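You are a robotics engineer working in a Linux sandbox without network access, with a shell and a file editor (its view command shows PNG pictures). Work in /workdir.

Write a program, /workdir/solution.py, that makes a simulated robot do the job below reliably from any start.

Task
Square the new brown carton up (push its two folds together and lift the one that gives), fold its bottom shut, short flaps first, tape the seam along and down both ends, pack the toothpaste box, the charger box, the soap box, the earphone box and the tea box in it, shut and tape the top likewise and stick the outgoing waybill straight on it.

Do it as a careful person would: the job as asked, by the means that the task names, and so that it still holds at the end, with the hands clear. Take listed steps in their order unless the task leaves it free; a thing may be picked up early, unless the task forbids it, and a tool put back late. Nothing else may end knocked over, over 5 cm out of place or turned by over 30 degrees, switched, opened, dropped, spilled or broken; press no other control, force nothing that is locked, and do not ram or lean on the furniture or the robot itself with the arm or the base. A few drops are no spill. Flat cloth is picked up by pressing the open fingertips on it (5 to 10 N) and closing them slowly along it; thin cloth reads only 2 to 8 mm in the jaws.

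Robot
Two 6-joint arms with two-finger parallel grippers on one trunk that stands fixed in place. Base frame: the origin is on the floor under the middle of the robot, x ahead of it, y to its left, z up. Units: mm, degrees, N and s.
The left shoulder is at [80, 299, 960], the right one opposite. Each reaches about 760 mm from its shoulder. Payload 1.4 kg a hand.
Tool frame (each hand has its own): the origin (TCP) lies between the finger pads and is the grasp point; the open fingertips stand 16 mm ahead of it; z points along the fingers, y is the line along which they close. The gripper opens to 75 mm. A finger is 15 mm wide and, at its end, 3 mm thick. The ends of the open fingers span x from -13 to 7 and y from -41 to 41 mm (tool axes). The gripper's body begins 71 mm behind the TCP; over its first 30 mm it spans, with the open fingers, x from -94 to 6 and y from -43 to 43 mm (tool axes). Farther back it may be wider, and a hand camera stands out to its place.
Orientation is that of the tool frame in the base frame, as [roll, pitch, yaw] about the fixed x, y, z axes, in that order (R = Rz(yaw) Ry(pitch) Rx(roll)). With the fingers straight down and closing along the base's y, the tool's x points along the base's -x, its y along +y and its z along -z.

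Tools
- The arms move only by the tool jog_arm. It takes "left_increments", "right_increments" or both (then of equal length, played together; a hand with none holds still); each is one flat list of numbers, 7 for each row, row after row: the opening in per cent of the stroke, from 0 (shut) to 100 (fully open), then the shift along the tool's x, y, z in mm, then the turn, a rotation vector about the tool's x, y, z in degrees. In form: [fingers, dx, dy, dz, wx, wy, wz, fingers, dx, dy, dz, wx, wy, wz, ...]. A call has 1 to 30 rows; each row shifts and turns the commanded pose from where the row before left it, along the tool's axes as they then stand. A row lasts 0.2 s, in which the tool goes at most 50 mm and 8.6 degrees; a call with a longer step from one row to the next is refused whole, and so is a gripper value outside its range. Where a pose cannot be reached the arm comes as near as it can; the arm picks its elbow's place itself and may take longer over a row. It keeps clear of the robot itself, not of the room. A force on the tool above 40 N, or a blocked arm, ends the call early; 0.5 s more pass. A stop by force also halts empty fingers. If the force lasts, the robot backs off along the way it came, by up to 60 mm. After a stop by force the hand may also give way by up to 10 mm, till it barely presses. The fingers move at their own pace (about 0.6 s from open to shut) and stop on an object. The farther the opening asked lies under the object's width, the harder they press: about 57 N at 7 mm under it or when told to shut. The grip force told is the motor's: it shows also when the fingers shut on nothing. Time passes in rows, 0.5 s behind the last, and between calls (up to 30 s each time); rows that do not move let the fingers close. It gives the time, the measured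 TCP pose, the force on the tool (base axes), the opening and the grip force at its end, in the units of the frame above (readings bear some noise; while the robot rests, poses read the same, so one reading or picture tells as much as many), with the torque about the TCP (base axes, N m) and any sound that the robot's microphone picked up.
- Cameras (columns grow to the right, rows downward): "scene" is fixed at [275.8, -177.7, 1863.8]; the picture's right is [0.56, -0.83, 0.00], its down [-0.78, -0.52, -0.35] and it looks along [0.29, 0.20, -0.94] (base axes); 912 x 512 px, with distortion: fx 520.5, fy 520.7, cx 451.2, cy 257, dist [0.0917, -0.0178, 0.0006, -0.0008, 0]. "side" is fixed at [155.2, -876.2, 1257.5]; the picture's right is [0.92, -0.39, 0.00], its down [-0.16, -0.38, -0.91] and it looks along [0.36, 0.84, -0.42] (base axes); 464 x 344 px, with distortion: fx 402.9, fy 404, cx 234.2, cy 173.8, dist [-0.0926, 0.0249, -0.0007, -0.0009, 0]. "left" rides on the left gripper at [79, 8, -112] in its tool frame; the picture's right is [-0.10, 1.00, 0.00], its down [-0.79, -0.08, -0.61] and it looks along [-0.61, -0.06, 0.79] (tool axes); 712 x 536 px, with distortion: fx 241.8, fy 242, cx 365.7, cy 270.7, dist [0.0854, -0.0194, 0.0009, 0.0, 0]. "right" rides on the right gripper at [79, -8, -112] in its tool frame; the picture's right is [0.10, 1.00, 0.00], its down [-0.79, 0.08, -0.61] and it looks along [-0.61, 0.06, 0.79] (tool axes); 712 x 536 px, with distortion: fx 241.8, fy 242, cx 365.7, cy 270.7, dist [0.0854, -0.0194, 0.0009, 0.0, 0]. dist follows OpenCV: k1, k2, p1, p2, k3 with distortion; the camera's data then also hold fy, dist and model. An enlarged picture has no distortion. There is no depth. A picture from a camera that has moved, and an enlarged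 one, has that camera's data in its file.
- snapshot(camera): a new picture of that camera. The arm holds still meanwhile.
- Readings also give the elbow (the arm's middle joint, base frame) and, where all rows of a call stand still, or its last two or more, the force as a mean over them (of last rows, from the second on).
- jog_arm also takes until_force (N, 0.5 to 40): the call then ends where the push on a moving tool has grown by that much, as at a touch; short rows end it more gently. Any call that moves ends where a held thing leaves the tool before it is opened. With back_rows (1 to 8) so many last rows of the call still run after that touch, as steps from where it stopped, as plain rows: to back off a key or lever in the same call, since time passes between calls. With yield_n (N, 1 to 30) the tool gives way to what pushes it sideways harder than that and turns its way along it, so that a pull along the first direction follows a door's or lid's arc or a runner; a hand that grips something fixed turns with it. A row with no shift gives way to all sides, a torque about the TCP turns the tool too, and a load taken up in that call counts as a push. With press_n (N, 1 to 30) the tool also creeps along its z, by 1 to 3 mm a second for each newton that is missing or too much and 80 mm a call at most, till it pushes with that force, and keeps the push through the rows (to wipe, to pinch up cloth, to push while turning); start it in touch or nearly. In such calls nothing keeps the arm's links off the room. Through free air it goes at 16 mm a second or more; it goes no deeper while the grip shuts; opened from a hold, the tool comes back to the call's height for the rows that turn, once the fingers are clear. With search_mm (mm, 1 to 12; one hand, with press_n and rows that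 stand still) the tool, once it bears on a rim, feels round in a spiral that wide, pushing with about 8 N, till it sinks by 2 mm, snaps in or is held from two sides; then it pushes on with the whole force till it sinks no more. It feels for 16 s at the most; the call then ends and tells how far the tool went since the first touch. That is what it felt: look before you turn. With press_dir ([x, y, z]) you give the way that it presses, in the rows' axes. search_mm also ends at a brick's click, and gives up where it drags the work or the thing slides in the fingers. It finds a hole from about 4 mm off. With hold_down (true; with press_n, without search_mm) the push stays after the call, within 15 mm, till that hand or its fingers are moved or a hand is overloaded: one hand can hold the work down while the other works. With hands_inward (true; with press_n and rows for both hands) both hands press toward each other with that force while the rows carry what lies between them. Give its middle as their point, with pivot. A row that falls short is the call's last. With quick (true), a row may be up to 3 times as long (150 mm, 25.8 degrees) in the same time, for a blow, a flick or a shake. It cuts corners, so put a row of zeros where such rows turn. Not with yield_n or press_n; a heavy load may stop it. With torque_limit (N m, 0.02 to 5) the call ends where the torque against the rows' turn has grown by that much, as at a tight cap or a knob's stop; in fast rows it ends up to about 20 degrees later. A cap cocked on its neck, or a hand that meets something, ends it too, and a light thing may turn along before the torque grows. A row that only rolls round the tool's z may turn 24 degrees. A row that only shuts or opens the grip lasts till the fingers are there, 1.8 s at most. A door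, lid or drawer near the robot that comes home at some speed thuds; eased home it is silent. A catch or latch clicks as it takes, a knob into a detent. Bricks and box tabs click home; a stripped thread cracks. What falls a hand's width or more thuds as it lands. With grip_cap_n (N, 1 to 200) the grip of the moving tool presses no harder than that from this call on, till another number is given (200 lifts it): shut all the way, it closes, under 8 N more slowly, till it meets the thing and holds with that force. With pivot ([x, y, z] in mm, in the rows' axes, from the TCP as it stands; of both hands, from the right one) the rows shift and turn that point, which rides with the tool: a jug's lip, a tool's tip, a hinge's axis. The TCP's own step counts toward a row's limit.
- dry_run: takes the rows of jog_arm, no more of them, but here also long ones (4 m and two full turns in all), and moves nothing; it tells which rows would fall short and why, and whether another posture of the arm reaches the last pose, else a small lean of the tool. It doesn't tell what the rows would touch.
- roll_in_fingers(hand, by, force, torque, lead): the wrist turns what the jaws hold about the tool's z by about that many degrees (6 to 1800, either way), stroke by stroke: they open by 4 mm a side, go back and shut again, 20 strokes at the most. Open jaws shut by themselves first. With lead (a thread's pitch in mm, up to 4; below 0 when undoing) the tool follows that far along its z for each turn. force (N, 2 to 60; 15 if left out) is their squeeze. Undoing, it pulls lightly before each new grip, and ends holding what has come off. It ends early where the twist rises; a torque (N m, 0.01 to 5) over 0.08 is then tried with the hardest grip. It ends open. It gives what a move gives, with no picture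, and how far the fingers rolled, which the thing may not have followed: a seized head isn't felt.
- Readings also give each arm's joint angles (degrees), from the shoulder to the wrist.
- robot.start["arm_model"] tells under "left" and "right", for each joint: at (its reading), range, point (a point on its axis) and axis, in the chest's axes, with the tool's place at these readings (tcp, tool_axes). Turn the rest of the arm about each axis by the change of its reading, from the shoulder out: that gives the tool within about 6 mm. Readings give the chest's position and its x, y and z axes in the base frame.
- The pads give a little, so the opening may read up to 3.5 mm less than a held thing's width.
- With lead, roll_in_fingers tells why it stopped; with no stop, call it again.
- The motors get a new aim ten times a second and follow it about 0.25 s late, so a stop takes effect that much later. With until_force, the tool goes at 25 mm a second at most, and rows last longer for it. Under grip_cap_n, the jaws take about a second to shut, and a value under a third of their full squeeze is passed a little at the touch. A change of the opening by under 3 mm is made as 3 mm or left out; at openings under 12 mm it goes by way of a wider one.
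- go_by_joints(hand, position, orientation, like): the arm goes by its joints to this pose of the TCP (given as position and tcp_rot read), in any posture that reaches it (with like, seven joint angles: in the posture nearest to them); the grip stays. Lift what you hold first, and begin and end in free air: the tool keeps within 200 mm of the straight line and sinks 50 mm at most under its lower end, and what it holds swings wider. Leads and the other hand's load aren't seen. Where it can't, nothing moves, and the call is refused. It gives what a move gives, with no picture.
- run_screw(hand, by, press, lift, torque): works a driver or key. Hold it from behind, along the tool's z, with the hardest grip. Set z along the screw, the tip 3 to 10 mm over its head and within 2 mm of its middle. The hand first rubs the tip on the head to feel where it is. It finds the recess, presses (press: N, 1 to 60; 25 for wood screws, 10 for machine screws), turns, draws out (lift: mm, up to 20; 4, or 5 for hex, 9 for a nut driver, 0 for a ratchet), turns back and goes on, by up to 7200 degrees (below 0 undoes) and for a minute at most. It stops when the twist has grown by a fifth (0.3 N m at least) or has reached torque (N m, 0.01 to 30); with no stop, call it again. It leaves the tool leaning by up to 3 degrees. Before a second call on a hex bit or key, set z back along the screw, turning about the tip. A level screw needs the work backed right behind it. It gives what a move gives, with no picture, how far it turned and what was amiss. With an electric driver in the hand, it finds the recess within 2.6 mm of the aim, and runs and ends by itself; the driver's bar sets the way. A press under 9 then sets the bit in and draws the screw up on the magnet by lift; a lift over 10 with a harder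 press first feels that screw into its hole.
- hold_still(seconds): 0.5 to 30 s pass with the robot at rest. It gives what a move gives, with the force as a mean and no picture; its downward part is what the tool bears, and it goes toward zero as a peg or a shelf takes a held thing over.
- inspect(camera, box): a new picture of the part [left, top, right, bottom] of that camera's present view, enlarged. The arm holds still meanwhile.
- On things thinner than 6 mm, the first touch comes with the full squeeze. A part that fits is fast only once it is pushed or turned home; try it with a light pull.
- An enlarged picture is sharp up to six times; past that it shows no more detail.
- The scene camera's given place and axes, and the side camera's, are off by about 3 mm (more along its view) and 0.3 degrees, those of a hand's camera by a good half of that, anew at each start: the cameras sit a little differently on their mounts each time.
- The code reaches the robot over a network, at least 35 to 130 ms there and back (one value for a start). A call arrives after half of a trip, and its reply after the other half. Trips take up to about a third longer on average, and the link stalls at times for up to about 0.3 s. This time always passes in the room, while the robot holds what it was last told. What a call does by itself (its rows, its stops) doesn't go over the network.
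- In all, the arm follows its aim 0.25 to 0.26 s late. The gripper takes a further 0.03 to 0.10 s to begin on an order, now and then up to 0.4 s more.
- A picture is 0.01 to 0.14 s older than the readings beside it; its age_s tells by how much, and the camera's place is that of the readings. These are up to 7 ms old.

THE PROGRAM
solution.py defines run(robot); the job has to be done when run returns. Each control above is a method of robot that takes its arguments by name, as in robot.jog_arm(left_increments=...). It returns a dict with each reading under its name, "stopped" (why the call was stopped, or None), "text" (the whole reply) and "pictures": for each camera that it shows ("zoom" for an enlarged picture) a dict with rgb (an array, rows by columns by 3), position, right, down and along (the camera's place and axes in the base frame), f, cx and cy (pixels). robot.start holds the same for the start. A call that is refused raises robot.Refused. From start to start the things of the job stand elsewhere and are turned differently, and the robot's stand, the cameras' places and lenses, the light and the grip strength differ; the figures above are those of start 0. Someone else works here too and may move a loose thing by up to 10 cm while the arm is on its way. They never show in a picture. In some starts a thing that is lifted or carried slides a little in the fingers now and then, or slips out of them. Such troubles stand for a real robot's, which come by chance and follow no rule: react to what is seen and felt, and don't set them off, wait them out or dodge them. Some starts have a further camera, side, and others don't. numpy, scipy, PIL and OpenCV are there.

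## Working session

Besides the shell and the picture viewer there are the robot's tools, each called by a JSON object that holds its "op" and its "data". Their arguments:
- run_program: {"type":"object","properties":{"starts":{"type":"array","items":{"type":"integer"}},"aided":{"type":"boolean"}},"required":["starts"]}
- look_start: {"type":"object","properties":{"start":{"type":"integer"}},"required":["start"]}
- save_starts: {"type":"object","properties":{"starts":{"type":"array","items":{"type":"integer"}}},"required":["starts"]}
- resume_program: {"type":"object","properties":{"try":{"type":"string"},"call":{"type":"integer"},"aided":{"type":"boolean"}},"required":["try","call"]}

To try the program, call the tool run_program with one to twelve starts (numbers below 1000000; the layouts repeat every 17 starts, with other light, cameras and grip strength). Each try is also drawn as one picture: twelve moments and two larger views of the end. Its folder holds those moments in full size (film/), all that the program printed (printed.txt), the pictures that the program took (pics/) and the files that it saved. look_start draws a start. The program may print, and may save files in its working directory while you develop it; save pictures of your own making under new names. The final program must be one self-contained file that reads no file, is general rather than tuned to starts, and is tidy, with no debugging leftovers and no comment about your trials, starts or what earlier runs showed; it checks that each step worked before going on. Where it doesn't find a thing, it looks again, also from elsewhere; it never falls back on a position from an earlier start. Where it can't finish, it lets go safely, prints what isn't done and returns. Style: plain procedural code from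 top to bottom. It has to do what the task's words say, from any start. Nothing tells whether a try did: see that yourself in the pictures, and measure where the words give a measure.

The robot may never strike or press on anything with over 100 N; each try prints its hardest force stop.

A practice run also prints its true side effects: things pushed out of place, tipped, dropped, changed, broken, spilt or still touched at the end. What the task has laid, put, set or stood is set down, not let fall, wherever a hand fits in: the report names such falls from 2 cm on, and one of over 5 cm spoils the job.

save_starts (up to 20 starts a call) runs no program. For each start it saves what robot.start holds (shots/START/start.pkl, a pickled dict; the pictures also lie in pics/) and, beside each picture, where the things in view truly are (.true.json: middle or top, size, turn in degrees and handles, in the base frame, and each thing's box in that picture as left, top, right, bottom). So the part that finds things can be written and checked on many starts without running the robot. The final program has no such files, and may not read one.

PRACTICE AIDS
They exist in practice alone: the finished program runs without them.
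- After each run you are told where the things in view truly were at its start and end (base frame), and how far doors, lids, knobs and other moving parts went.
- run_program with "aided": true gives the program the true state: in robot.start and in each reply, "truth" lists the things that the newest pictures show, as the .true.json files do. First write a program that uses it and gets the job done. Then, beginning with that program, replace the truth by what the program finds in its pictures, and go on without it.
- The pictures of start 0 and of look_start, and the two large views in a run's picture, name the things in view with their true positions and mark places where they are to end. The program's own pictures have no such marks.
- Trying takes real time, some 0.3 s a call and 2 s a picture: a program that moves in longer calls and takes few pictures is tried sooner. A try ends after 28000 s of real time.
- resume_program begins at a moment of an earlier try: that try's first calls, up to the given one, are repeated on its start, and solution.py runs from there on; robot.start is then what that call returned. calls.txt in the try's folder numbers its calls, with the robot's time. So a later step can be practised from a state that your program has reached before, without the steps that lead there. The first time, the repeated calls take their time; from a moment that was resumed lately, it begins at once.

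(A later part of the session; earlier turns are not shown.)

{"op": "resume_program", "data": {"try": "171_start255", "call": 519, "aided": true}}

```text
start 255: the program ran to its end; ended at 638 s after 2 calls; force stops 0; side effects: send gun is still touched; picture: runs/172_start255/film.png
truly, at the start (base frame, mm): new brown carton middle [505.0, 99.0, 752.0], turned -68.0 degrees; toothpaste box middle [484.0, 305.0, 767.0], turned -7.0 degrees; new brown carton inside top [463.0, 82.0, 828.0], turned -68.0 degrees; charger box middle [617.0, 342.0, 767.0], turned -9.0 degrees; soap box middle [493.0, 398.0, 765.0], turned 154.0 degrees; earphone box middle [725.0, 379.0, 764.0], turned 6.0 degrees; tea box middle [676.0, 196.0, 770.0], turned 105.0 degrees; outgoing waybill middle [545.0, -448.0, 825.0], turned -69.0 degrees; new brown carton left bottom flap middle [413.0, 100.0, 758.0], turned to 0.0 degrees (shut 90.0, open 0.0); new brown carton front bottom flap middle [422.0, 66.0, 752.0], turned to 0.0 degrees (shut 90.0, open 0.0); new brown carton left wall middle [492.0, 131.0, 758.0], turned to 2.0 degrees (shut 90.0, open 0.0); new brown carton back bottom flap middle [478.0, -74.0, 761.0], turned to 0.0 degrees (shut 90.0, open 0.0); new brown carton right bottom flap middle [495.0, -105.0, 754.0], turned to -0.0 degrees (shut 90.0, open 0.0); new brown carton left top flap middle [571.0, 163.0, 758.0], turned to 0.0 degrees (shut 90.0, open 0.0); new brown carton back wall middle [560.0, -41.0, 761.0], turned to 178.0 degrees (shut 90.0, open 0.0); new brown carton front top flap middle [587.0, 132.0, 752.0], turned to 0.0 degrees (shut 90.0, open 0.0)
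truly, at the end (base frame, mm): new brown carton middle [399.0, -100.0, 876.0], turned -34.0 degrees; toothpaste box middle [484.0, 305.0, 767.0], turned -7.0 degrees; new brown carton inside top [442.0, -36.0, 921.0], turned -34.0 degrees; charger box middle [617.0, 342.0, 767.0], turned -9.0 degrees; soap box middle [493.0, 398.0, 765.0], turned 154.0 degrees; earphone box middle [725.0, 379.0, 764.0], turned 6.0 degrees; tea box middle [676.0, 196.0, 770.0], turned 105.0 degrees; outgoing waybill middle [545.0, -448.0, 825.0], turned -69.0 degrees; blue tape gun middle [616.0, -116.0, 1058.0], turned 78.0 degrees; new brown carton right bottom flap middle [506.0, -78.0, 923.0], turned to 90.0 degrees (shut 90.0, open 0.0); new brown carton right wall middle [537.0, -100.0, 876.0], turned to 88.2 degrees (shut 90.0, open 0.0); new brown carton back bottom flap middle [467.0, -7.0, 927.0], turned to 90.1 degrees (shut 90.0, open 0.0); new brown carton front bottom flap middle [420.0, -68.0, 927.0], turned to 90.3 degrees (shut 90.0, open 0.0); door lever middle [189.0, 572.0, 1021.0], turned to -0.0 degrees (shut 0.0, open 40.0); new brown carton back wall middle [489.0, 25.0, 876.0], turned to 91.8 degrees (shut 90.0, open 0.0); new brown carton left bottom flap middle [382.0, 3.0, 923.0], turned to 90.7 degrees (shut 90.0, open 0.0)
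truly, parts that move: new brown carton left bottom flap turns from 90 (shut) to 0 (open) degrees: 0 at the start, 0 to 150.8 on the way, 90.7 at the end; new brown carton front bottom flap turns from 90 (shut) to 0 (open) degrees: 0 at the start, 0 to 90.4 on the way, 90.3 at the end; new brown carton left wall turns from 90 (shut) to 0 (open) degrees: 2 at the start, 2 to 135 on the way, 88.2 at the end; new brown carton back bottom flap turns from 90 (shut) to 0 (open) degrees: 0 at the start, -12 to 90.4 on the way, 90.1 at the end; new brown carton right bottom flap turns from 90 (shut) to 0 (open) degrees: -0 at the start, -0.1 to 136.4 on the way, 90 at the end; new brown carton left top flap turns from 90 (shut) to 0 (open) degrees: 0 at the start, 0 to 4.9 on the way, 1 at the end; new brown carton back wall turns from 90 (shut) to 0 (open) degrees: 178 at the start, 45 to 178 on the way, 91.8 at the end; new brown carton front top flap turns from 90 (shut) to 0 (open) degrees: 0 at the start, -3.6 to 4.1 on the way, -0.1 at the end
clock: 634.4
left_position: [202.0, 300.1, 1010.8]
left_tcp_rot: [-177.7, 0.0, -178.5]
left_contact_force: [-0.1, 0.2, -0.4]
left_wrist_torque: [0.0, 0.0, 0.0]
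left_finger_gap: 0.0
left_grip_force: 43.2
left_joint angles: [-2.4, -18.3, 0.0, 112.9, 85.5, 87.7, -0.9]
left_elbow: [-3.0, 297.1, 1211.0]
right_position: [608.3, -163.9, 1100.5]
right_tcp_rot: [106.2, -3.5, 85.6]
right_contact_force: [1.1, 0.0, -2.9]
right_wrist_torque: [-0.21, -0.13, 0.05]
right_finger_gap: 21.8
right_grip_force: 56.7
right_joint angles: [14.8, 13.3, 0.0, 102.1, -8.5, 107.4, 98.9]
right_elbow: [137.7, -279.0, 1217.0]
right joints allow a turn about the tool's z of: [10.0, -220.0]
chest position: [0.2, 0.1, 959.9]
chest axes: [[1.0, 0.0, -0.0001], [0.0, 1.0, 0.0], [0.0001, 0.0, 1.0]]
stops so far: 1
stopped in row 30 (right hand): the arm was blocked; the commanded pose is now the measured one
[14.8, 13.3, 0.0, 102.1, -8.5, 107.4, 98.9] [ 14.8  13.3 102.1  -8.5 107.4  98.9]
[14.8, 13.4, 0.0, 102.2, -8.5, 107.3, 98.9] [ 14.7  13.4 102.1  -8.4 107.3  98.9] [608.3, -163.9, 1100.0] [137.7, -279.0, 1217.0]
[14.8, 13.4, 0.0, 102.2, -8.5, 107.3, 98.9] [ 14.7  13.4 102.2  -8.5 107.3  98.9] [608.2, -163.9, 1099.7] None
```

```bash
cd /workdir && cp cand_170.py solution.py; cat runs/172_start255/printed.txt | cut -c1-400; sed -n '286,300p' runs/171_start255/trace.txt | cut -c1-140
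```

```text
clock: 634.4
left_position: [202.0, 300.1, 1010.8]
left_tcp_rot: [-177.7, 0.0, -178.5]
left_contact_force: [-0.1, 0.2, -0.4]
left_wrist_torque: [0.0, 0.0, 0.0]
left_finger_gap: 0.0
left_grip_force: 43.2
left_joint angles: [-2.4, -18.3, 0.0, 112.9, 85.5, 87.7, -0.9]
left_elbow: [-3.0, 297.1, 1211.0]
right_position: [608.3, -163.9, 1100.5]
right_tcp_rot: [106.2, -3.5, 85.6]
right_contact_force: [1.1, 0.0, -2.9]
right_wrist_torque: [-0.21, -0.13, 0.05]
right_finger_gap: 21.8
right_grip_force: 56.7
right_joint angles: [14.8, 13.3, 0.0, 102.1, -8.5, 107.4, 98.9]
right_elbow: [137.7, -279.0, 1217.0]
right joints allow a turn about the tool's z of: [10.0, -220.0]
chest position: [0.2, 0.1, 959.9]
chest axes: [[1.0, 0.0, -0.0001], [0.0, 1.0, 0.0], [0.0001, 0.0, 1.0]]
stops so far: 1
stopped in row 30 (right hand): the arm was blocked; the commanded pose is now the measured one
[14.8, 13.3, 0.0, 102.1, -8.5, 107.4, 98.9] [ 14.8  13.3 102.1  -8.5 107.4  98.9]
[14.8, 13.4, 0.0, 102.2, -8.5, 107.3, 98.9] [ 14.7  13.4 102.1  -8.4 107.3  98.9] [608.3, -163.9, 1100.0] [137.7, -279.0, 1217.0]
[14.8, 13.4, 0.0, 102.2, -8.5, 107.3, 98.9] [ 14.7  13.4 102.2  -8.5 107.3  98.9] [608.2, -163.9, 1099.7] None
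644.3 travel<put<recover r at [ 557 -270  843] off [36 19 17] give 35 F [ 2  0 -2] gap 21.8 dq [-4 -3  0  7  3 -4]
645.1 settle<put<recover r at [ 533 -288  832] off [12  1  6] give 39 F [ 0  1 -5] gap 21.8 dq [-3 -4 -1  8  4 -5]
645.9 settle<put<recover r at [ 525 -293  832] off [ 4 -4  6] give 38 F [ 5 -2 -4] gap 21.8 dq [-3 -4 -1  8  4 -5]
646.7 settle<put<recover r at [ 522 -290  829] off [ 1 -1  3] give 35 F [-1  0 -4] gap 21.8 dq [-3 -3 -1  7  4 -4]
647.5 settle<put<recover r at [ 522 -290  827] off [ 1 -1  1] give 35 F [ 0  0 -3] gap 21.8 dq [-3 -2 -2  7  4 -4]
649.7 follow<put<recover r at [ 536 -283  775] off [15  6  9] give 48 F [-1  0  0] gap 21.8 dq [-5 -3  1  6  5 -5]
650.7 let_go<put<recover r at [ 414 -386  759] off [40 28  0] give 50 F [-2  0  7] gap 21.8 dq [-5 -1  2  4  6 -6]
652.3 fingers<let_go<put r at [ 418 -385  755] off [44 29 -3] give 53 F [-1  0  2] gap 51.8 dq [-5 -2  2  6  6 -6]
654.1 follow<put<recover r at [ 411 -392  840] off [37 22 -4] give 41 F [-1  1 -2] gap 51.8 dq [-3 -3 -1  8  6 -5]
658.9 travel<park<recover r at [ 227 -285  982] off [ 24  15 -12] give 31 F [3 0 2] gap 51.8 dq [ 0  3 -5 10  5 -2]
659.7 travel<park<withdraw l at [204 301 993] off [ 1  1 -1] give 3 F [-1  0 -2] gap 0.0 dq [0 0 0 0 1 0]
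660.5 travel<park<withdraw r at [ 227 -285  982] off [ 24  15 -12] give 31 F [ 3 -1  2] gap 51.8 dq [ 0  3 -5 10  5 -2]
663.6 travel<look_from<find_thing r at [ 400 -380  929] off [27 17 -3] give 26 F [-4  2  0] gap 51.8 dq [-1  1 -5  8  6 -3]
668.3 travel<pick<take_gun r at [ 454 -365  847] off [39 22  3] give 44 F [-1  1  2] gap 55.9 dq [-4 -2  0 10  6 -6]
671.7 follow<reach_round<pick r at [ 465 -355  813] off [45 25  5] give 50 F [ 1 -1  1] gap 55.9 dq [-4 -2  1 10  6 -7]
```

```bash
cd /workdir && cmp solution.py cand_170.py && echo same && wc -l solution.py && grep -n "seen_aside" -n src/j_tape.py && grep -n "def cut_short" -A48 src/b_arm.py
```

```text
same
2630 solution.py
99:def seen_aside(grip):
134:    aside, clear = seen_aside(grip)
158:            aside, clear = seen_aside(grip)
288:def cut_short(hands, reply):
289-    """Takes stock after a call that ended early. That is a trouble, unless the hands fell only a little short of their aims."""
290-    short = max(np.linalg.norm(off_aim(hand)) for hand in hands)
291-    debug('cut short:', round(short), reply['stopped'] or [line for line in reply['text'].split('\n') if 'out of reach' in line])
292-    for hand in hands:
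293-        if not reply['stopped']:
294-            with suppress(STATE['robot'].Refused):
295-                note(STATE['robot'].go_by_joints(hand=hand, position=reply[hand + '_position'], orientation=reply[hand + '_tcp_rot']))
296-        take_stock(hand)
297-        if not reply['stopped']:
298-            ARM[hand]['sent'] = reading(hand, reply)
299-    if reply['stopped'] or short > 30:
300-        fail(reply['stopped'] or 'an arm does not get where it should')
301-
302-
303-def send(tracks, openings=None, **options):
304-    """Plays rows of commanded poses, for one hand or both."""
305-    last = {hand: ARM[hand]['sent'] for hand in tracks}
306-    rows = []
307-    for k in range(len(next(iter(tracks.values())))):
308-        parts = int(max(rows_between(last[hand], tracks[hand][k], 49, 8.4) for hand in tracks)) + 1
309-        rows += [{hand: blend(last[hand], tracks[hand][k], (i + 1) / parts) for hand in tracks} for i in range(parts)]
310-        last = rows[-1]
311-    for hand, opening in (openings or {}).items():
312-        ARM[hand]['opening'] = float(opening)
313-    for first in range(0, len(rows), 30):
314-        increments = {hand + '_increments': [] for hand in tracks}
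315-        for row in rows[first:first + 30]:
316-            for hand, T in row.items():
317-                step = inv(ARM[hand]['sent']) @ T
318-                increments[hand + '_increments'] += [ARM[hand]['opening'], *step[:3, 3].tolist(), *to_vector(step[:3, :3]).tolist()]
319-                ARM[hand]['sent'] = T
320-        reply = note(STATE['robot'].jog_arm(**increments, **options))
321-        if reply['stopped'] or 'out of reach' in reply['text']:
322-            return cut_short(list(tracks), reply)
323-    for hand in tracks:
324-        ARM[hand]['lag'] = ARM[hand]['q'] - joints(hand)
325-
326-
327-def follow(step=25, turn=6, openings=None, **ways):
328-    """Moves the hands together in straight lines through their stations: poses, or (pose, force to exert)."""
329-    ways = {hand: way if isinstance(way, list) else [way] for hand, way in ways.items()}
330-    tracks = {hand: [] for hand in ways}
331-    for k in range(max(map(len, ways.values()))):
332-        goals = {hand: way[min(k, len(way) - 1)] for hand, way in ways.items()}
333-        goals = {hand: goal if isinstance(goal, tuple) else (goal, np.zeros(3)) for hand, goal in goals.items()}
334-        rows = int(max(max(rows_between(ARM[hand]['aim'], T, step, turn), np.linalg.norm(force - ARM[hand]['force']) * 4 / step)
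335-                       for hand, (T, force) in goals.items())) + 1
336-        for hand, (T, force) in goals.items():
```

```bash
cd /workdir && cat src/b_arm.py
```

```text
# ---------------------------------------------------------------- the arms' model

LOW = np.array([-148.0, -88, 28, -88, 2, -118])
HIGH = np.array([173.0, 118, 170, 88, 178, 118])
UPRIGHT = np.array([0.0, 0, 90, 0, 90, 0])
STIFFNESS = np.radians([80.0, 80, 80, 10, 10, 10])      # N m per degree
FRICTION = np.array([0.22, 0.78, 0.62, 0.72, 0.5, 0.4])  # degrees by which a joint trails
MOST_LAG = np.array([9.0, 9, 9, 15.5, 20, 20])          # degrees; much more, and the robot takes the arm for blocked
TIP = np.array([-3.0, 0, 16])


def joint_lines(hand):
    s, y = SIDE[hand], 300 * SIDE[hand]
    points = np.array([[60, y, 960], [80, y, 960], [80, y, 1224], [325, y, 1284], [399, y, 1284], [434.3, y, 1284]])
    lines = np.array([[0, 0, -s], [0, 1, 0], [0, 1, 0], [0, 1, 0], [0, 0, s], [-s, 0, 0]])
    cross = np.array([np.cross(a, np.eye(3)).T for a in lines])
    return points, lines, cross, pose([565.3, y, 1240], rot(Y, 90))


JOINTS = {hand: joint_lines(hand) for hand in HANDS}


def links(hand, q):
    """How each link has moved from the upright posture, and the tool's pose; q may be many."""
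    points, _, cross, tool = JOINTS[hand]
    t = np.radians(np.asarray(q) - UPRIGHT)[..., None, None]
    M = np.zeros(t.shape[:-2] + (4, 4))
    M[..., :3, :3] = np.eye(3) + np.sin(t) * cross + (1 - np.cos(t)) * (cross @ cross)
    M[..., :3, 3] = points - (M[..., :3, :3] @ points[:, :, None])[..., 0]
    M[..., 3, 3] = 1
    for j in range(1, 6):
        M[..., j, :, :] = M[..., j - 1, :, :] @ M[..., j, :, :]
    return M, M[..., 5, :, :] @ tool


def levers(hand, q):
    """The tool's pose, and a point on each joint's axis and its direction."""
    points, lines = JOINTS[hand][:2]
    M, T = links(hand, q)
    return T, (M[:, :3, :3] @ points[:, :, None])[..., 0] + M[:, :3, 3], (M[:, :3, :3] @ lines[:, :, None])[..., 0]


def torques(hand, q, loads):
    """Joint torques with which points of the tool exert these forces."""
    T, points, lines = levers(hand, q)
    return sum((np.sum(lines * np.cross(xf(T, at) - points, force), 1) / 1000 for force, at in loads), np.zeros(6))


def tool_pose(hand, q, errors=None):
    """Where the tool truly is at these joint readings, given the arm's calibrated errors."""
    errors = ARM[hand]['errors'] if errors is None else errors
    T, _, lines = levers(hand, q + errors[:6])
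    return pose(T[:3, 3], from_vector(errors[6:9] @ lines[3:]) @ T[:3, :3])


def posture(hand, T):
    """The joint angles at which an ideal arm has its tool at T; T may be many. Out of reach, the elbow is straight."""
    side, R = SIDE[hand], T[..., :3, :3]
    x, y, z = np.moveaxis(T[..., :3, 3] + R @ [-44, 0, -166.3] - [60, 300 * side, 960], -1, 0)
    swing = np.arctan2(y, x)[..., None]
    ahead = np.cos(swing) * R[..., 0, :] + np.sin(swing) * R[..., 1, :]
    across = np.cos(swing) * R[..., 1, :] - np.sin(swing) * R[..., 0, :]
    pitch = wrap(np.degrees(np.arctan2(-R[..., 2, 2], ahead[..., 2])) - 45) + 45
    out, up = np.hypot(x, y) - 20 - 74 * cos(pitch), z + 74 * sin(pitch)
    bend = np.degrees(np.arccos(np.clip((out ** 2 + up ** 2 - 264 ** 2 - 252.24 ** 2) / (2 * 264 * 252.24), -1, 1)))
    shoulder = np.degrees(np.arctan2(out, up) - np.arctan2(252.24 * sin(bend), 264 + 252.24 * cos(bend)))
    return np.stack([-side * np.degrees(swing[..., 0]), shoulder, bend + 13.76, pitch - shoulder - bend + 76.24,
                     90 + side * np.degrees(np.arcsin(np.clip(across[..., 2], -1, 1))),
                     -side * np.degrees(np.arctan2(across[..., 0], across[..., 1]))], -1)


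def solve(hand, T):
    """The joint readings that truly bring the tool to T."""
    ideal = T
    for _ in range(3):
        q = posture(hand, ideal) - ARM[hand]['errors'][:6]
        ideal = pose(T[:3, 3], links(hand, q + ARM[hand]['errors'][:6])[1][:3, :3] @ tool_pose(hand, q)[:3, :3].T @ T[:3, :3])
    return q


def margin(q):
    """How far the joints stay from their limits; q may be many."""
    return np.minimum(q - LOW, HIGH - q).min(-1)


def eased(hand, T, tip=TIP):
    """The pose T, with the fingers leaned away from the shoulder about their tips as far as the wrist needs; T may be many."""
    poses, angles = np.reshape(T, (-1, 4, 4)), np.arange(0, 25, 3)
    tips = poses[:, :3] @ np.r_[tip, 1]
    pivots = unit(np.cross(tips - JOINTS[hand][0][0], Z))
    tries = np.array([poses] * len(angles))
    tries[..., :3, :3] = [from_vector(pivots * angle) @ poses[:, :3, :3] for angle in angles]
    tries[..., :3, 3] = tips - tries[..., :3, :3] @ tip
    best = np.argmax(np.minimum(margin(posture(hand, tries)), 14) - angles[:, None] / 20, 0)
    return tries[best, np.arange(len(poses))].reshape(np.shape(T))


def reaching(hand, T):
    """The joint readings for T. At a joint's limit the fingers lean a little away from the shoulder."""
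    point = ARM[hand]['point']
    pivot = np.cross(xf(T, point) - JOINTS[hand][0][0], Z)
    for angle in range(9):
        q = solve(hand, placed(xf(T, point), rot(pivot, angle) @ T[:3, :3], point))
        if margin(q) > 0:
            return q
    return solve(hand, T)


def lifted(hand, by, T=None):
    """The pose so far above T, or else above the hand's present aim."""
    return eased(hand, shift(z=by) @ (ARM[hand]['aim'] if T is None else T))


# ---------------------------------------------------------------- keeping clear

PLATFORM = [block([21, 0, 798], 0, [300, 900, 100]), block([6, 0, 813], 0, [300, 900, 100])]


def hand_balls(gap):
    """Balls (x, y, z, radius in the tool frame) that fill the fingers, the gripper, its camera and the wrist."""
    balls = [(x, y, z, 22) for x in (-74, -44, -14) for y in (-24, 24) for z in (-92, -116)]
    balls += [(x, y, z, 9) for x in (-87, -1) for y in (-36, 36) for z in (-78, -96)]
    balls += [(79, 0, -118, 22), (50, 0, -122, 12), (20, 0, -126, 12), (-44, 0, -140, 38), (-44, 0, -170, 42)]
    for z in (12, 0, -14, -28, -44, -60):
        r = max(4, 1.5 + 0.13 * (16 - z))
        for x in np.arange(7 - r, r - 13 - 0.9 * (12 - z), -1.7 * r):
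            balls += [(x, side * (gap / 2 + r - 2), z, r) for side in (-1, 1)]
    return np.array(balls, float)


def arm_balls(hand, q, gap, held=None):
    """For each posture the balls' middles, then their radii, and the leeway that the fingertips get."""
    M, T = links(hand, np.atleast_2d(q))
    tool = hand_balls(gap) if held is None else np.r_[hand_balls(gap), held]
    points = JOINTS[hand][0]
    parts = [(T, tool[:, :3]), (M[:, 3], points[4:5] + 64 * Z), (M[:, 2], np.linspace(points[2], points[3], 6)),
             (M[:, 1], np.linspace(points[1], points[2], 5)[2:4])]
    middles = np.concatenate([p @ F[:, :3, :3].transpose(0, 2, 1) + F[:, None, :3, 3] for F, p in parts], 1)
    leeway = np.zeros(middles.shape[1])
    leeway[:len(hand_balls(gap))] = np.clip(34 - 0.45 * (16 - hand_balls(gap)[:, 2]), 0, None)
    return middles.astype('f4'), np.r_[tool[:, 3], 37, np.full(8, 42.0)], leeway


def as_obstacle(hand, q, gap, held=None):
    middles, radii, _ = arm_balls(hand, q, gap, held)
    keep = (radii > 11) | (np.arange(len(radii)) % 5 == 0)
    return middles[:, keep].reshape(-1, 3), np.tile(np.maximum(radii[keep], 10), len(middles))


def distances(points, blocks):
    far = np.full(points.shape[:2], 1e3, 'f4')
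    for middle, turn, half in blocks:
        x, y, z = np.abs((points - np.float32(middle)) @ np.float32(turn)).transpose(2, 0, 1) - np.float32(half)[:, None, None]
        outside = np.sqrt(np.maximum(x, 0) ** 2 + np.maximum(y, 0) ** 2 + np.maximum(z, 0) ** 2)
        far = np.minimum(far, outside + np.minimum(np.maximum(np.maximum(x, y), z), 0))
    return far


def clearance(hand, q, blocks, gap, held=None, other=None, working=False):
    """For each posture, how far the arm and what it holds stay from the blocks and the other arm.

    At work the fingertips may come nearer, though not to the robot's own platform.
    """
    middles, radii, leeway = arm_balls(hand, q, gap, held)
    far = distances(middles, blocks)
    if other is not None:
        squares = (middles ** 2).sum(2)[..., None] - 2 * middles @ other[0].T + (other[0] ** 2).sum(1)
        far = np.minimum(far, (np.sqrt(np.maximum(squares, 0)) - other[1]).min(2) - 15)
    if working:
        own = distances(middles, PLATFORM) - radii - 11
        return np.minimum(far - radii + leeway, np.maximum(own, own / 8)).min(1)
    return (far - radii).min(1)


def rate(hand, ways, blocks, gap, held=None, other=None):
    """For each way, a row of tool poses, the least of its joints' margin and its clearance."""
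    q = posture(hand, np.array(ways))
    score = 1.5 * margin(q).min(1)
    for k in range(q.shape[1]):
        good = score > -3
        if good.any():
            score[good] = np.minimum(score[good], clearance(hand, q[good, k], blocks, gap, held, other, True))
    return score


def other_hand(hand):
    return HANDS[hand == 'left']


def other_arm(hand):
    other = other_hand(hand)
    return as_obstacle(other, joints(other), finger_gap(other), ARM[other]['held'])


def route(hand, start, end, blocks, gap, room=28):
    """Postures from start to end between which the joints can move evenly without touching anything."""
    other, held = other_arm(hand), ARM[hand]['held']
    weights = np.array([7, 7, 6, 4, 3, 1.5])

    def far(q):
        return clearance(hand, q, blocks, gap, held, other)

    def length(step):
        return np.linalg.norm(step * weights, axis=-1)

    def free(a, b):
        q = np.linspace(a, b, int(length(b - a) / 15) + 2)
        need = np.minimum(ends[0] + 0.08 * length(q - start), ends[1] + 0.08 * length(q - end)) - 3
        return (far(q) >= np.minimum(room, need)).all()

    ends = far(np.array([start, end]))
    if free(start, end):
        return [start, end]
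    chance = np.random.default_rng(1)
    t = chance.random((600, 1))
    vias = start * (1 - t) + end * t + chance.normal(size=(600, 6)) * chance.uniform(4, 35, (600, 1))
    vias = np.clip(vias, LOW + 5, HIGH - 5)
    vias = vias[far(vias) > room]
    outward, inward = [], []
    for via in vias[np.argsort(length(vias - start) + length(vias - end))][:200]:
        out, home = free(start, via), free(via, end)
        if out and home:
            return [start, via, end]
        outward += [via] * bool(out)
        inward += [via] * bool(home)
    for a in outward[:14]:
        for b in inward[:14]:
            if free(a, b):
                return [start, a, b, end]
    return route(hand, start, end, blocks, gap, room / 2) if room > 10 else fail(f'no clear way for the {hand} arm')


# ---------------------------------------------------------------- moving

def note(reply):
    if 'left_position' in reply:
        STATE['reply'] = reply
    STATE['heard'] += [line for line in reply.get('text', '').split('\n') if line.startswith('heard')]
    return reply


def heard(sound, since):
    return any(sound in line for line in STATE['heard'][since:])


def reading(hand, reply=None):
    reply = reply or STATE['reply']
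    return pose(reply[hand + '_position'], Rotation.from_euler('xyz', reply[hand + '_tcp_rot'], degrees=True).as_matrix())


def joints(hand):
    return posture(hand, reading(hand))


def where(hand):
    return tool_pose(hand, joints(hand))


def finger_gap(hand):
    return STATE['reply'][hand + '_finger_gap']


def take_stock(hand):
    """Makes the place where the arm stands its aim, as the robot does after a stop."""
    ARM[hand].update(sent=reading(hand), q=joints(hand), aim=where(hand), force=np.zeros(3), way=np.zeros(6), trim=np.zeros(6), lag=np.zeros(6))


def begin(robot):
    STATE.update({'robot': robot, 'heard': [], 'whole': {}, 'table colour': {}, 'scene error': np.zeros(6), 'retries': 0, 'otherwise': [], 'walls': [], 'doubted': []})
    note(robot.start if 'left_position' in robot.start else robot.hold_still(seconds=0.5))
    for hand in HANDS:
        ARM[hand] = dict(errors=np.zeros(12), opening=100.0, point=TIP, weight=[], held=None, load=None)
        take_stock(hand)


def command(hand, q, force=np.zeros(3)):
    """The pose to ask of the soft arm so that it reaches q and exerts this force there, or as much of it as its joints allow."""
    arm = ARM[hand]
    arm['way'] = np.clip(arm['way'] + (q - arm['q']) / 0.15, -1, 1)
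    arm['q'], arm['force'] = q, force
    beyond = torques(hand, q, arm['weight']) / STIFFNESS + FRICTION * arm['way'] + arm['trim']
    give = torques(hand, q, [(force, arm['point'])]) / STIFFNESS
    beyond += give * np.clip((MOST_LAG - np.sign(give) * (arm['lag'] + beyond)) / (np.abs(give) + 1e-6), 0.7, 1).min()
    beyond = np.clip(beyond, np.minimum(0, -MOST_LAG - arm['lag']), np.maximum(0, MOST_LAG - arm['lag']))
    return links(hand, np.clip(q + beyond, LOW + 0.5, HIGH - 0.5))[1]


def cut_short(hands, reply):
    """Takes stock after a call that ended early. That is a trouble, unless the hands fell only a little short of their aims."""
    short = max(np.linalg.norm(off_aim(hand)) for hand in hands)
    debug('cut short:', round(short), reply['stopped'] or [line for line in reply['text'].split('\n') if 'out of reach' in line])
    for hand in hands:
        if not reply['stopped']:
            with suppress(STATE['robot'].Refused):
                note(STATE['robot'].go_by_joints(hand=hand, position=reply[hand + '_position'], orientation=reply[hand + '_tcp_rot']))
        take_stock(hand)
        if not reply['stopped']:
            ARM[hand]['sent'] = reading(hand, reply)
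    if reply['stopped'] or short > 30:
        fail(reply['stopped'] or 'an arm does not get where it should')


def send(tracks, openings=None, **options):
    """Plays rows of commanded poses, for one hand or both."""
    last = {hand: ARM[hand]['sent'] for hand in tracks}
    rows = []
    for k in range(len(next(iter(tracks.values())))):
        parts = int(max(rows_between(last[hand], tracks[hand][k], 49, 8.4) for hand in tracks)) + 1
        rows += [{hand: blend(last[hand], tracks[hand][k], (i + 1) / parts) for hand in tracks} for i in range(parts)]
        last = rows[-1]
    for hand, opening in (openings or {}).items():
        ARM[hand]['opening'] = float(opening)
    for first in range(0, len(rows), 30):
        increments = {hand + '_increments': [] for hand in tracks}
        for row in rows[first:first + 30]:
            for hand, T in row.items():
                step = inv(ARM[hand]['sent']) @ T
                increments[hand + '_increments'] += [ARM[hand]['opening'], *step[:3, 3].tolist(), *to_vector(step[:3, :3]).tolist()]
                ARM[hand]['sent'] = T
        reply = note(STATE['robot'].jog_arm(**increments, **options))
        if reply['stopped'] or 'out of reach' in reply['text']:
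            return cut_short(list(tracks), reply)
    for hand in tracks:
        ARM[hand]['lag'] = ARM[hand]['q'] - joints(hand)


def follow(step=25, turn=6, openings=None, **ways):
    """Moves the hands together in straight lines through their stations: poses, or (pose, force to exert)."""
    ways = {hand: way if isinstance(way, list) else [way] for hand, way in ways.items()}
    tracks = {hand: [] for hand in ways}
    for k in range(max(map(len, ways.values()))):
        goals = {hand: way[min(k, len(way) - 1)] for hand, way in ways.items()}
        goals = {hand: goal if isinstance(goal, tuple) else (goal, np.zeros(3)) for hand, goal in goals.items()}
        rows = int(max(max(rows_between(ARM[hand]['aim'], T, step, turn), np.linalg.norm(force - ARM[hand]['force']) * 4 / step)
                       for hand, (T, force) in goals.items())) + 1
        for hand, (T, force) in goals.items():
            arm = ARM[hand]
            before = arm['force']
            for t in np.arange(1, rows + 1) / rows:
                q = reaching(hand, blend(arm['aim'], T, t, arm['point']))
                if margin(q) < -4:
                    for moved in ways:
                        take_stock(moved)
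                    fail(f'the {hand} arm cannot reach {T[:3, 3].round()}')
                tracks[hand].append(command(hand, q, before * (1 - t) + np.asarray(force) * t))
            arm['aim'] = T
    send(tracks, openings)


def travel(hand, T, blocks, opening=None):
    """Takes the hand to T through free air, by a way that keeps clear of the blocks and the other arm."""
    arm = ARM[hand]
    end = reaching(hand, T)
    if margin(end) < -1:
        fail(f'the {hand} arm cannot reach {T[:3, 3].round()}')
    gap = max(finger_gap(hand), 0.75 * (opening or 0))
    way, track = route(hand, arm['q'], end, blocks, gap), []
    pace = (38, 6.5) if arm['held'] is None else (28, 5)
    arm['trim'] = arm['trim'] * bool(arm['weight'])
    for a, b in zip(way, way[1:]):
        q = np.linspace(a, b, 21)
        poses, care = links(hand, q)[1], 45 / np.clip(clearance(hand, q[1:], blocks, gap, arm['held']), 18, 45)
        rows = np.r_[0, np.cumsum(care * [rows_between(A, B, *pace) for A, B in zip(poses, poses[1:])])]
        track += [command(hand, a + (b - a) * t) for t in np.interp(np.linspace(0, rows[-1], int(rows[-1]) + 2)[1:], rows, np.linspace(0, 1, 21))]
    arm['aim'] = T
    send({hand: track}, None if opening is None else {hand: opening})


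def fingers(rows=3, **openings):
    send({hand: [ARM[hand]['sent']] * rows for hand in openings}, openings)


def off_aim(hand):
    """How far the hand's working point stands from where it should."""
    arm = ARM[hand]
    return xf(where(hand), arm['point']) - xf(arm['aim'], arm['point'])


def trim(hand, against=None, gain=1.0, turning=True):
    """Learns from the readings how far the arm stays off its aim, except along what it presses against."""
    arm = ARM[hand]
    free = arm['aim'] if turning else shift(*-off_aim(hand)) @ where(hand)
    free = free if against is None else pose(against * (off_aim(hand) @ against)) @ free
    arm['trim'] = np.clip(arm['trim'] + gain * (reaching(hand, free) - joints(hand)), -7, 7)


def relax(hand):
    ARM[hand]['trim'] = np.zeros(6)


def settle(*hands, within=1.5):
    """Corrects the hands, in free air, until they stand where they should. A joint that has to turn back overcomes its friction anew."""
    for back_gain in (0.3, -0.5, -0.5, -0.5):
        off = [hand for hand in hands if np.linalg.norm(off_aim(hand)) > within]
        if not off:
            return
        for hand in off:
            arm = ARM[hand]
            error = reaching(hand, arm['aim']) - joints(hand)
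            way = np.where(np.abs(error) > 0.12, np.sign(error), arm['way'])
            trim(hand, gain=np.where(way * arm['way'] < 0, back_gain, 1))
            arm['way'] = way
        send({hand: [command(hand, ARM[hand]['q'], ARM[hand]['force'])] for hand in off})


def touch_down(**poses):
    """Lowers the hands towards these poses until their tips bear on something. Tells how much higher than expected that is."""
    follow(6, **{hand: shift(z=7) @ T for hand, T in poses.items()})
    free, found = {hand: STATE['reply'][hand + '_contact_force'][2] for hand in poses}, {}
    for height in np.arange(4, -18, -3):
        follow(4, **{hand: shift(z=height) @ T for hand, T in poses.items() if hand not in found})
        for hand in set(poses) - set(found):
            if STATE['reply'][hand + '_contact_force'][2] > min(free[hand], 6) + 5.5:
                found[hand] = height + off_aim(hand)[2] + 1
        if len(found) == len(poses):
            debug('  touch', {hand: round(found[hand], 1) for hand in poses})
            return found
    return fail('the fingertips meet nothing')


def wait(seconds):
    note(STATE['robot'].hold_still(seconds=seconds))
```

```bash
cd /workdir && sed -n 95,260p src/j_tape.py
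```

```text
    settle('left')
    follow(8, left=[T, (T, -14 * Z)])


def seen_aside(grip):
    """How far aside of where the grip should have it the scene camera sees the orange band on the gun's roll and roller, and how clearly."""
    G = where('right') @ inv(grip)
    view = look('scene', xf(G, [170, 0, 28]), 140)
    facing = heading(xf(inv(G), view_pose(view)[:3, 3]) - ROLLER)
    lines = np.array([middle + radius * rot(Z, facing + angle) @ X for middle, radius in (([*SHAPES['gun'][1]['at'], 28], 54), (ROLLER, 12))
                      for angle in range(-50, 51, 10)])
    warmth = sample(view, np.clip(tint(view)[0] - tint(view)[1], 0, 1.1), xf(G, lines[:, None] + np.arange(-66, 67)[:, None] * Z))
    steps = cv2.blur(warmth[:, 4:] - warmth[:, :-4], (3, 1))
    band = np.sqrt(np.maximum(steps[:, :-48], 0) * np.maximum(-steps[:, 48:], 0)).mean(0)
    debug_gun(grip, np.argmax(band) - 40, band.max())
    return np.argmax(band) - 40, band.max()


def lay_tape(grip):
    """Rolls the tape up the right end, along the seam and down the left end, and cuts it. It sticks only right on the seam."""
    C = STATE['carton']['pose']

    def roll(s, z, tilt, inward=0, down=0, gain=0.7):
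        force = C[:3, :3] @ [inward, 0, -down]
        ARM['right']['point'] = xf(inv(grip), ROLLER)
        follow(8, 3, right=(gun_at(s, z, tilt) @ grip, force), left=(ARM['left']['aim'], ARM['left']['force'] * Z - 0.5 * force * [1, 1, 0]))
        trim('right', unit(force) if force.any() else None, gain)
        s, side, z = xf(inv(C) @ where('right'), ARM['right']['point'])
        debug('  roll', np.round([s, side, z - LID]), round(tilt), *debug_sounds())
        return s, z - LID

    def give_up(why):
        roll(-165, -TAIL, 0, gain=0)
        follow(10, left=[ARM['left']['aim'], lifted('left', 60)])
        STATE['carton'] = with_folds(STATE['carton'], (2, 3), 53)
        fail(why)

    travel('right', gun_at(-165, -TAIL, 0) @ grip, surroundings())
    settle('right')
    aside, clear = seen_aside(grip)
    if (clear < 0.13 or abs(aside) > 16) and STATE['retries'] < 3:
        give_up('the gun has slid in the fingers')
    grip, start = shift(z=-aside * (clear > 0.08)) @ grip, len(STATE['heard'])
    for s, push in ((-150, 0), (-140, 0), (-125, 2), (-123, 5), (-121, 6.5), (-119, 8)):
        wall = roll(s, -TAIL, 0, push)[0]
        if push >= 5 and heard('rip', start):
            break
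    else:
        give_up('the tape does not stick')
    for z, push in ((-28, 5), (-14, 4), (0, 2.5), (8, 2), (14, 2), (20, 2), (26, 2)):
        s, height = roll(wall, z, 0, push, gain=0.5)
        if s > wall + 7:
            break
    s = max(s, wall + 20)
    roll(s, height, 2, gain=0)
    roll(s + 3, 15, 3, down=4, gain=0.5)
    top = roll(s + 6, 15, 4, down=8, gain=0.5)[1]
    for s in np.arange(s + 26, -29, 22):
        top = roll(s, top, (s + 115) / 5, down=8)[1]
    report('first part')
    hold_lid(grip)
    for k, s in enumerate(np.linspace(s, 95, 6)[1:]):
        if k % 2 == 0:
            aside, clear = seen_aside(grip)
            grip = shift(z=-aside * (clear > 0.18)) @ grip
        top = roll(s, top, (s + 115) / 4.3, down=8)[1]
    report('second part')
    save('edge')
    roll(108, top, 52, down=5, gain=0.5)
    roll(114, top, 52, down=1, gain=0.3)
    for s, z in ((128, 0), (138, -12), (138, -27), (129, -29)):
        roll(s, top + z, 54, gain=0.4)
    end = len(STATE['heard'])
    roll(125, top - 29, 54, -2, gain=0.4)
    wall = roll(124, top - 29, 54, -5, gain=0.4)[0]
    for z in (-39, -48, -TAIL - 10, -TAIL - 10, -TAIL - 10):
        wall, height = roll(wall, top + z, 54, -5, gain=0.6)
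        if height < top - TAIL - 7:
            break
    report('far wall')
    whole = heard('rip', end) and not heard('snap', start) and height < top - TAIL
    relax('right')
    for at in ((wall + 8, height + 3, 54), (150, -35, 45), (185, -15, 35), (200, 15, 30), (200, 50, 30)):
        roll(*at, gain=0)
    follow(10, left=[ARM['left']['aim'], lifted('left', 60)])
    report('cut')
    if not whole:
        fail('the tape does not run from end to end')


def tape_seam():
    grip = take_gun()
    hold_seam()
    STATE['gun'] = grip
    save('gun')
    lay_tape(grip)
    park('left')
    put('right', 'gun', STATE['stand'], grip)
    park('right')
    find_carton(corner=3)
    report('taped')
```

```bash
cd /workdir && cat src/m_run.py; cat res.py; cat full.py
```

```text
# ---------------------------------------------------------------- the job

def recover():
    """Frees both hands after a trouble. What they still hold goes back where it was taken; what they lost lies somewhere below."""
    for hand in HANDS:
        if ARM[hand]['load'] and not holds(hand, ARM[hand]['load'][0]):
            name, _, grip = ARM[hand]['load']
            T = where(hand) @ inv(grip)
            if name not in BOXES or not is_upright(STATE['carton']) or apart([block(T[:3, 3], 0, [1, 1, 1])], [footprint(STATE['carton'])]) > 0:
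                THINGS[name] = pose([*T[:2, 3], TABLE], rot(Z, heading(T[:3, 0])))
            ARM[hand].update(held=None, load=None, weight=[])
        relax(hand)
    with suppress(RuntimeError):
        follow(12, **{hand: where(hand) for hand in HANDS})
    for hand in sorted(HANDS, key=lambda hand: 1 < finger_gap(hand) < 7):
        with suppress(RuntimeError):
            back_off(hand)
    for hand in sorted(HANDS, key=lambda hand: bool(ARM[hand]['load'])):
        if ARM[hand]['load']:
            put(hand, *ARM[hand]['load'])
        ARM[hand].update(held=None, point=TIP)
        with suppress(RuntimeError):
            park(hand)


def attempt(step, *arguments):
    """Does a step; after a trouble, frees the hands, finds the carton again and starts the step anew."""
    for retries in range(5):
        STATE['retries'] = retries
        try:
            if retries:
                recover()
                if 'carton' in STATE:
                    withdraw((), 8)
            step(*arguments)
            return
        except Exception as trouble:
            debug('again:', trouble)
            last = trouble
    raise last


def lay_gun_ready():
    STATE.setdefault('home', THINGS['gun'])
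    STATE['stand'] = gun_stand()
    move_gun(STATE['stand'])
    park('right')


def put_gun_back():
    move_carton(label_site(), 80)
    move_gun(STATE['home'])


STEPS = (('find the things', survey),
         ('lay the tape gun ready', lay_gun_ready),
         ('make room for the carton', clear_room),
         ('square the carton up', square_up),
         ('stand it bottom up', stand_up, 14),
         ('fold the left bottom flap', fold_left_flap),
         ('fold the right bottom flap', fold_right_flap, False),
         ('fold the long bottom flaps', fold_long_flaps),
         ('tape the bottom', tape_seam),
         ('lay the carton on its side', lay_on_side),
         ('stand it on its bottom', stand_up, 0),
         *((f'pack the {name}', pack_box, name) for name in SLOTS),
         ('fold the left top flap', fold_left_flap),
         ('fold the right top flap', fold_right_flap, True),
         ('fold the long top flaps', fold_long_flaps),
         ('tape the top', tape_seam),
         ('put the tape gun back', put_gun_back),
         ('lay the waybill on', lay_label),
         ('rub the waybill down', rub_label),
         ('have the waybill straight', check_label))


def run(robot, first=0):
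    if not first:
        begin(robot)
    for k, (name, *step) in list(enumerate(STEPS))[first:]:
        debug('STEP', k, name)
        try:
            attempt(*step)
        except Exception as trouble:
            with suppress(Exception):
                recover()
            print(f'Stopped: {trouble}. Not done:', '; '.join(name for name, *_ in STEPS[k:]))
            return
        save(f's{k + 1}')
    print('Done.')
# res.py RUN STEP -> writes solution.py that resumes the job at that step, prints the call number
import sys,re
run,k=sys.argv[1],int(sys.argv[2]);last=sys.argv[3] if len(sys.argv)>3 else '99'
open('/workdir/solution.py','w').write(f'''import sys; sys.path.insert(0,'/workdir/dev')
from aid import *
def run(robot):
    restore(robot,'{run}/s{k}');lib.STEPS=STEPS[:{last}]
    quiet(robot,lambda:lib.run(robot,{k}))
''')
t=float(re.findall(r'saved s%d at ([\d.]+)'%k,open(f'/workdir/runs/{run}/log.txt').read())[-1])
L=[l.split() for l in open(f'/workdir/runs/{run}/calls.txt')]
print([' '.join(l) for l in L if abs(float(l[1])-t)<0.06])
import sys; sys.path.insert(0,'/workdir/dev')
from aid import *
def run(robot):
    quiet(robot,lambda:lib.run(robot))
```

```bash
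cd /workdir && D=$(ls -d */171_start255 171_start255 2>/dev/null | head -1); echo $D; ls $D | head -30; sed -n 512,535p $D/calls.txt | cut -c1-260; grep -n "blocked" $D/printed.txt | head -20
```

```text
runs/171_start255
calls.txt
edge.pkl
film
film.png
gun.pkl
log.txt
pics
printed.txt
s1.pkl
s2.pkl
s3.pkl
s4.pkl
s5.pkl
s6.pkl
s7.pkl
s8.pkl
solution.py
trace.txt
512 617.7 s jog_arm
513 619.3 s jog_arm
514 620.9 s jog_arm
515 624.1 s jog_arm
516 624.2 s snapshot
517 624.3 s snapshot
518 626.8 s jog_arm
519 634.4 s jog_arm
520 635.9 s jog_arm
521 637.3 s jog_arm
522 639.0 s jog_arm
523 639.8 s jog_arm
524 644.3 s jog_arm
525 645.1 s jog_arm
526 645.9 s jog_arm
527 646.7 s jog_arm
528 647.5 s jog_arm
529 649.7 s jog_arm
530 650.7 s jog_arm
531 652.3 s jog_arm
532 654.1 s jog_arm
533 658.9 s jog_arm
534 659.7 s jog_arm
535 660.5 s jog_arm
```

```bash
cd /workdir && D=runs/171_start255; grep -n "STEP\|again\|cut short\|blocked" $D/log.txt | head -60; echo; wc $D/trace.txt; grep -n -i "blocked" $D/trace.txt | cut -c1-300 | head; grep -n "def back_off" -A40 src/*.py | cut -c1-200; grep -n "^def put" -A48 src/*.py | cut -c1-220
```

```text
1:STEP 0 find the things
9:STEP 1 lay the tape gun ready
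19:STEP 2 make room for the carton
21:STEP 3 square the carton up
50:STEP 4 stand it bottom up
59:STEP 5 fold the left bottom flap
86:STEP 6 fold the right bottom flap
109:STEP 7 fold the long bottom flaps
131:STEP 8 tape the bottom
188:cut short: 431 stopped in row 30 (right hand): the arm was blocked; the commanded pose is now the measured one
189:again: stopped in row 30 (right hand): the arm was blocked; the commanded pose is now the measured one
190:cut short: 25 stopped in row 2 (right hand): the arm was blocked; the commanded pose is now the measured one
191:cut short: 26 stopped in row 3 (right hand): the arm was blocked; the commanded pose is now the measured one
249:again: the tape does not run from end to end
286:cut short: 62 ['left hand out of reach, approached as far as the arm can: row 2 (row 2: the arm would meet the other arm; short by 14.0 mm and 3.0 degrees)']
287:again: an arm does not get where it should
288:cut short: 15 stopped in row 6 (right hand): the arm was blocked; the commanded pose is now the measured one
289:cut short: 6 ['left hand out of reach, approached as far as the arm can: row 10 (row 10: joint 4 at its end (1 is at the shoulder); short by 3.0 mm and 1.0 degrees)']
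354:again: the tape does not run from end to end
361:again pick
422:again: the tape does not run from end to end

   676  25277 100790 runs/171_start255/trace.txt
src/c_room.py:78:def back_off(hand):
src/c_room.py-79-    """Opens fingers that pinch something, and draws them back and up as far as the arm can."""
src/c_room.py-80-    if np.linalg.norm(xf(ARM[hand]['aim'], TIP) - xf(PARKED[hand], TIP)) < 30:
src/c_room.py-81-        return
src/c_room.py-82-    if ARM[hand]['held'] is None and finger_gap(hand) > 1:
src/c_room.py-83-        fingers(4, **{hand: min(100, finger_gap(hand) / 0.75 + 25)})
src/c_room.py-84-    for step in (lambda T: T @ shift(z=-35), lambda T: shift(z=25) @ T):
src/c_room.py-85-        T = eased(hand, step(ARM[hand]['aim']))
src/c_room.py-86-        if rate(hand, [[T]], ROOM + STATE['walls'], finger_gap(hand), None, other_arm(hand))[0] > 0:
src/c_room.py-87-            follow(10, **{hand: T})
src/c_room.py-88-
src/c_room.py-89-
src/c_room.py-90-def bring(poses, opening):
src/c_room.py-91-    """Takes the hands to their poses, first the one whose place is the freer."""
src/c_room.py-92-    room = {hand: clearance(hand, solve(hand, T), [], 40, None, other_arm(hand))[0] for hand, T in poses.items()}
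src/c_room.py-93-    hands = sorted(poses, key=room.get, reverse=True)
src/c_room.py-94-    if room[hands[0]] < 15:
src/c_room.py-95-        park(other_hand(hands[0]))
src/c_room.py-96-    for hand in hands:
src/c_room.py-97-        travel(hand, poses[hand], surroundings(), opening[hand] if isinstance(opening, dict) else opening)
src/c_room.py-98-    settle(*poses)
src/i_pick.py:164:def put(hand, name, T, grip):
src/i_pick.py-165-    """Sets the held thing down on the table at T."""
src/i_pick.py-166-    travel(hand, lifted(hand, 60, T @ grip), surroundings())
src/i_pick.py-167-    settle(hand)
src/i_pick.py-168-    follow(8, **{hand: T @ grip})
src/i_pick.py-169-    let_go(hand, min(90, finger_gap(hand) / 0.75 + 40))
src/i_pick.py-170-    THINGS[name] = T
src/i_pick.py-171-    follow(15, **{hand: lifted(hand, 85)})
--
src/m_run.py:52:def put_gun_back():
src/m_run.py-53-    move_carton(label_site(), 80)
src/m_run.py-54-    move_gun(STATE['home'])
src/m_run.py-55-
src/m_run.py-56-
src/m_run.py-57-STEPS = (('find the things', survey),
src/m_run.py-58-         ('lay the tape gun ready', lay_gun_ready),
src/m_run.py-59-         ('make room for the carton', clear_room),
src/m_run.py-60-         ('square the carton up', square_up),
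src/m_run.py-61-         ('stand it bottom up', stand_up, 14),
src/m_run.py-62-         ('fold the left bottom flap', fold_left_flap),
src/m_run.py-63-         ('fold the right bottom flap', fold_right_flap, False),
src/m_run.py-64-         ('fold the long bottom flaps', fold_long_flaps),
src/m_run.py-65-         ('tape the bottom', tape_seam),
src/m_run.py-66-         ('lay the carton on its side', lay_on_side),
src/m_run.py-67-         ('stand it on its bottom', stand_up, 0),
src/m_run.py-68-         *((f'pack the {name}', pack_box, name) for name in SLOTS),
src/m_run.py-69-         ('fold the left top flap', fold_left_flap),
src/m_run.py-70-         ('fold the right top flap', fold_right_flap, True),
src/m_run.py-71-         ('fold the long top flaps', fold_long_flaps),
src/m_run.py-72-         ('tape the top', tape_seam),
src/m_run.py-73-         ('put the tape gun back', put_gun_back),
src/m_run.py-74-         ('lay the waybill on', lay_label),
src/m_run.py-75-         ('rub the waybill down', rub_label),
src/m_run.py-76-         ('have the waybill straight', check_label))
src/m_run.py-77-
src/m_run.py-78-
src/m_run.py-79-def run(robot, first=0):
src/m_run.py-80-    if not first:
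src/m_run.py-81-        begin(robot)
src/m_run.py-82-    for k, (name, *step) in list(enumerate(STEPS))[first:]:
src/m_run.py-83-        debug('STEP', k, name)
src/m_run.py-84-        try:
src/m_run.py-85-            attempt(*step)
src/m_run.py-86-        except Exception as trouble:
src/m_run.py-87-            with suppress(Exception):
src/m_run.py-88-                recover()
src/m_run.py-89-            print(f'Stopped: {trouble}. Not done:', '; '.join(name for name, *_ in STEPS[k:]))
src/m_run.py-90-            return
src/m_run.py-91-        save(f's{k + 1}')
src/m_run.py-92-    print('Done.')
```

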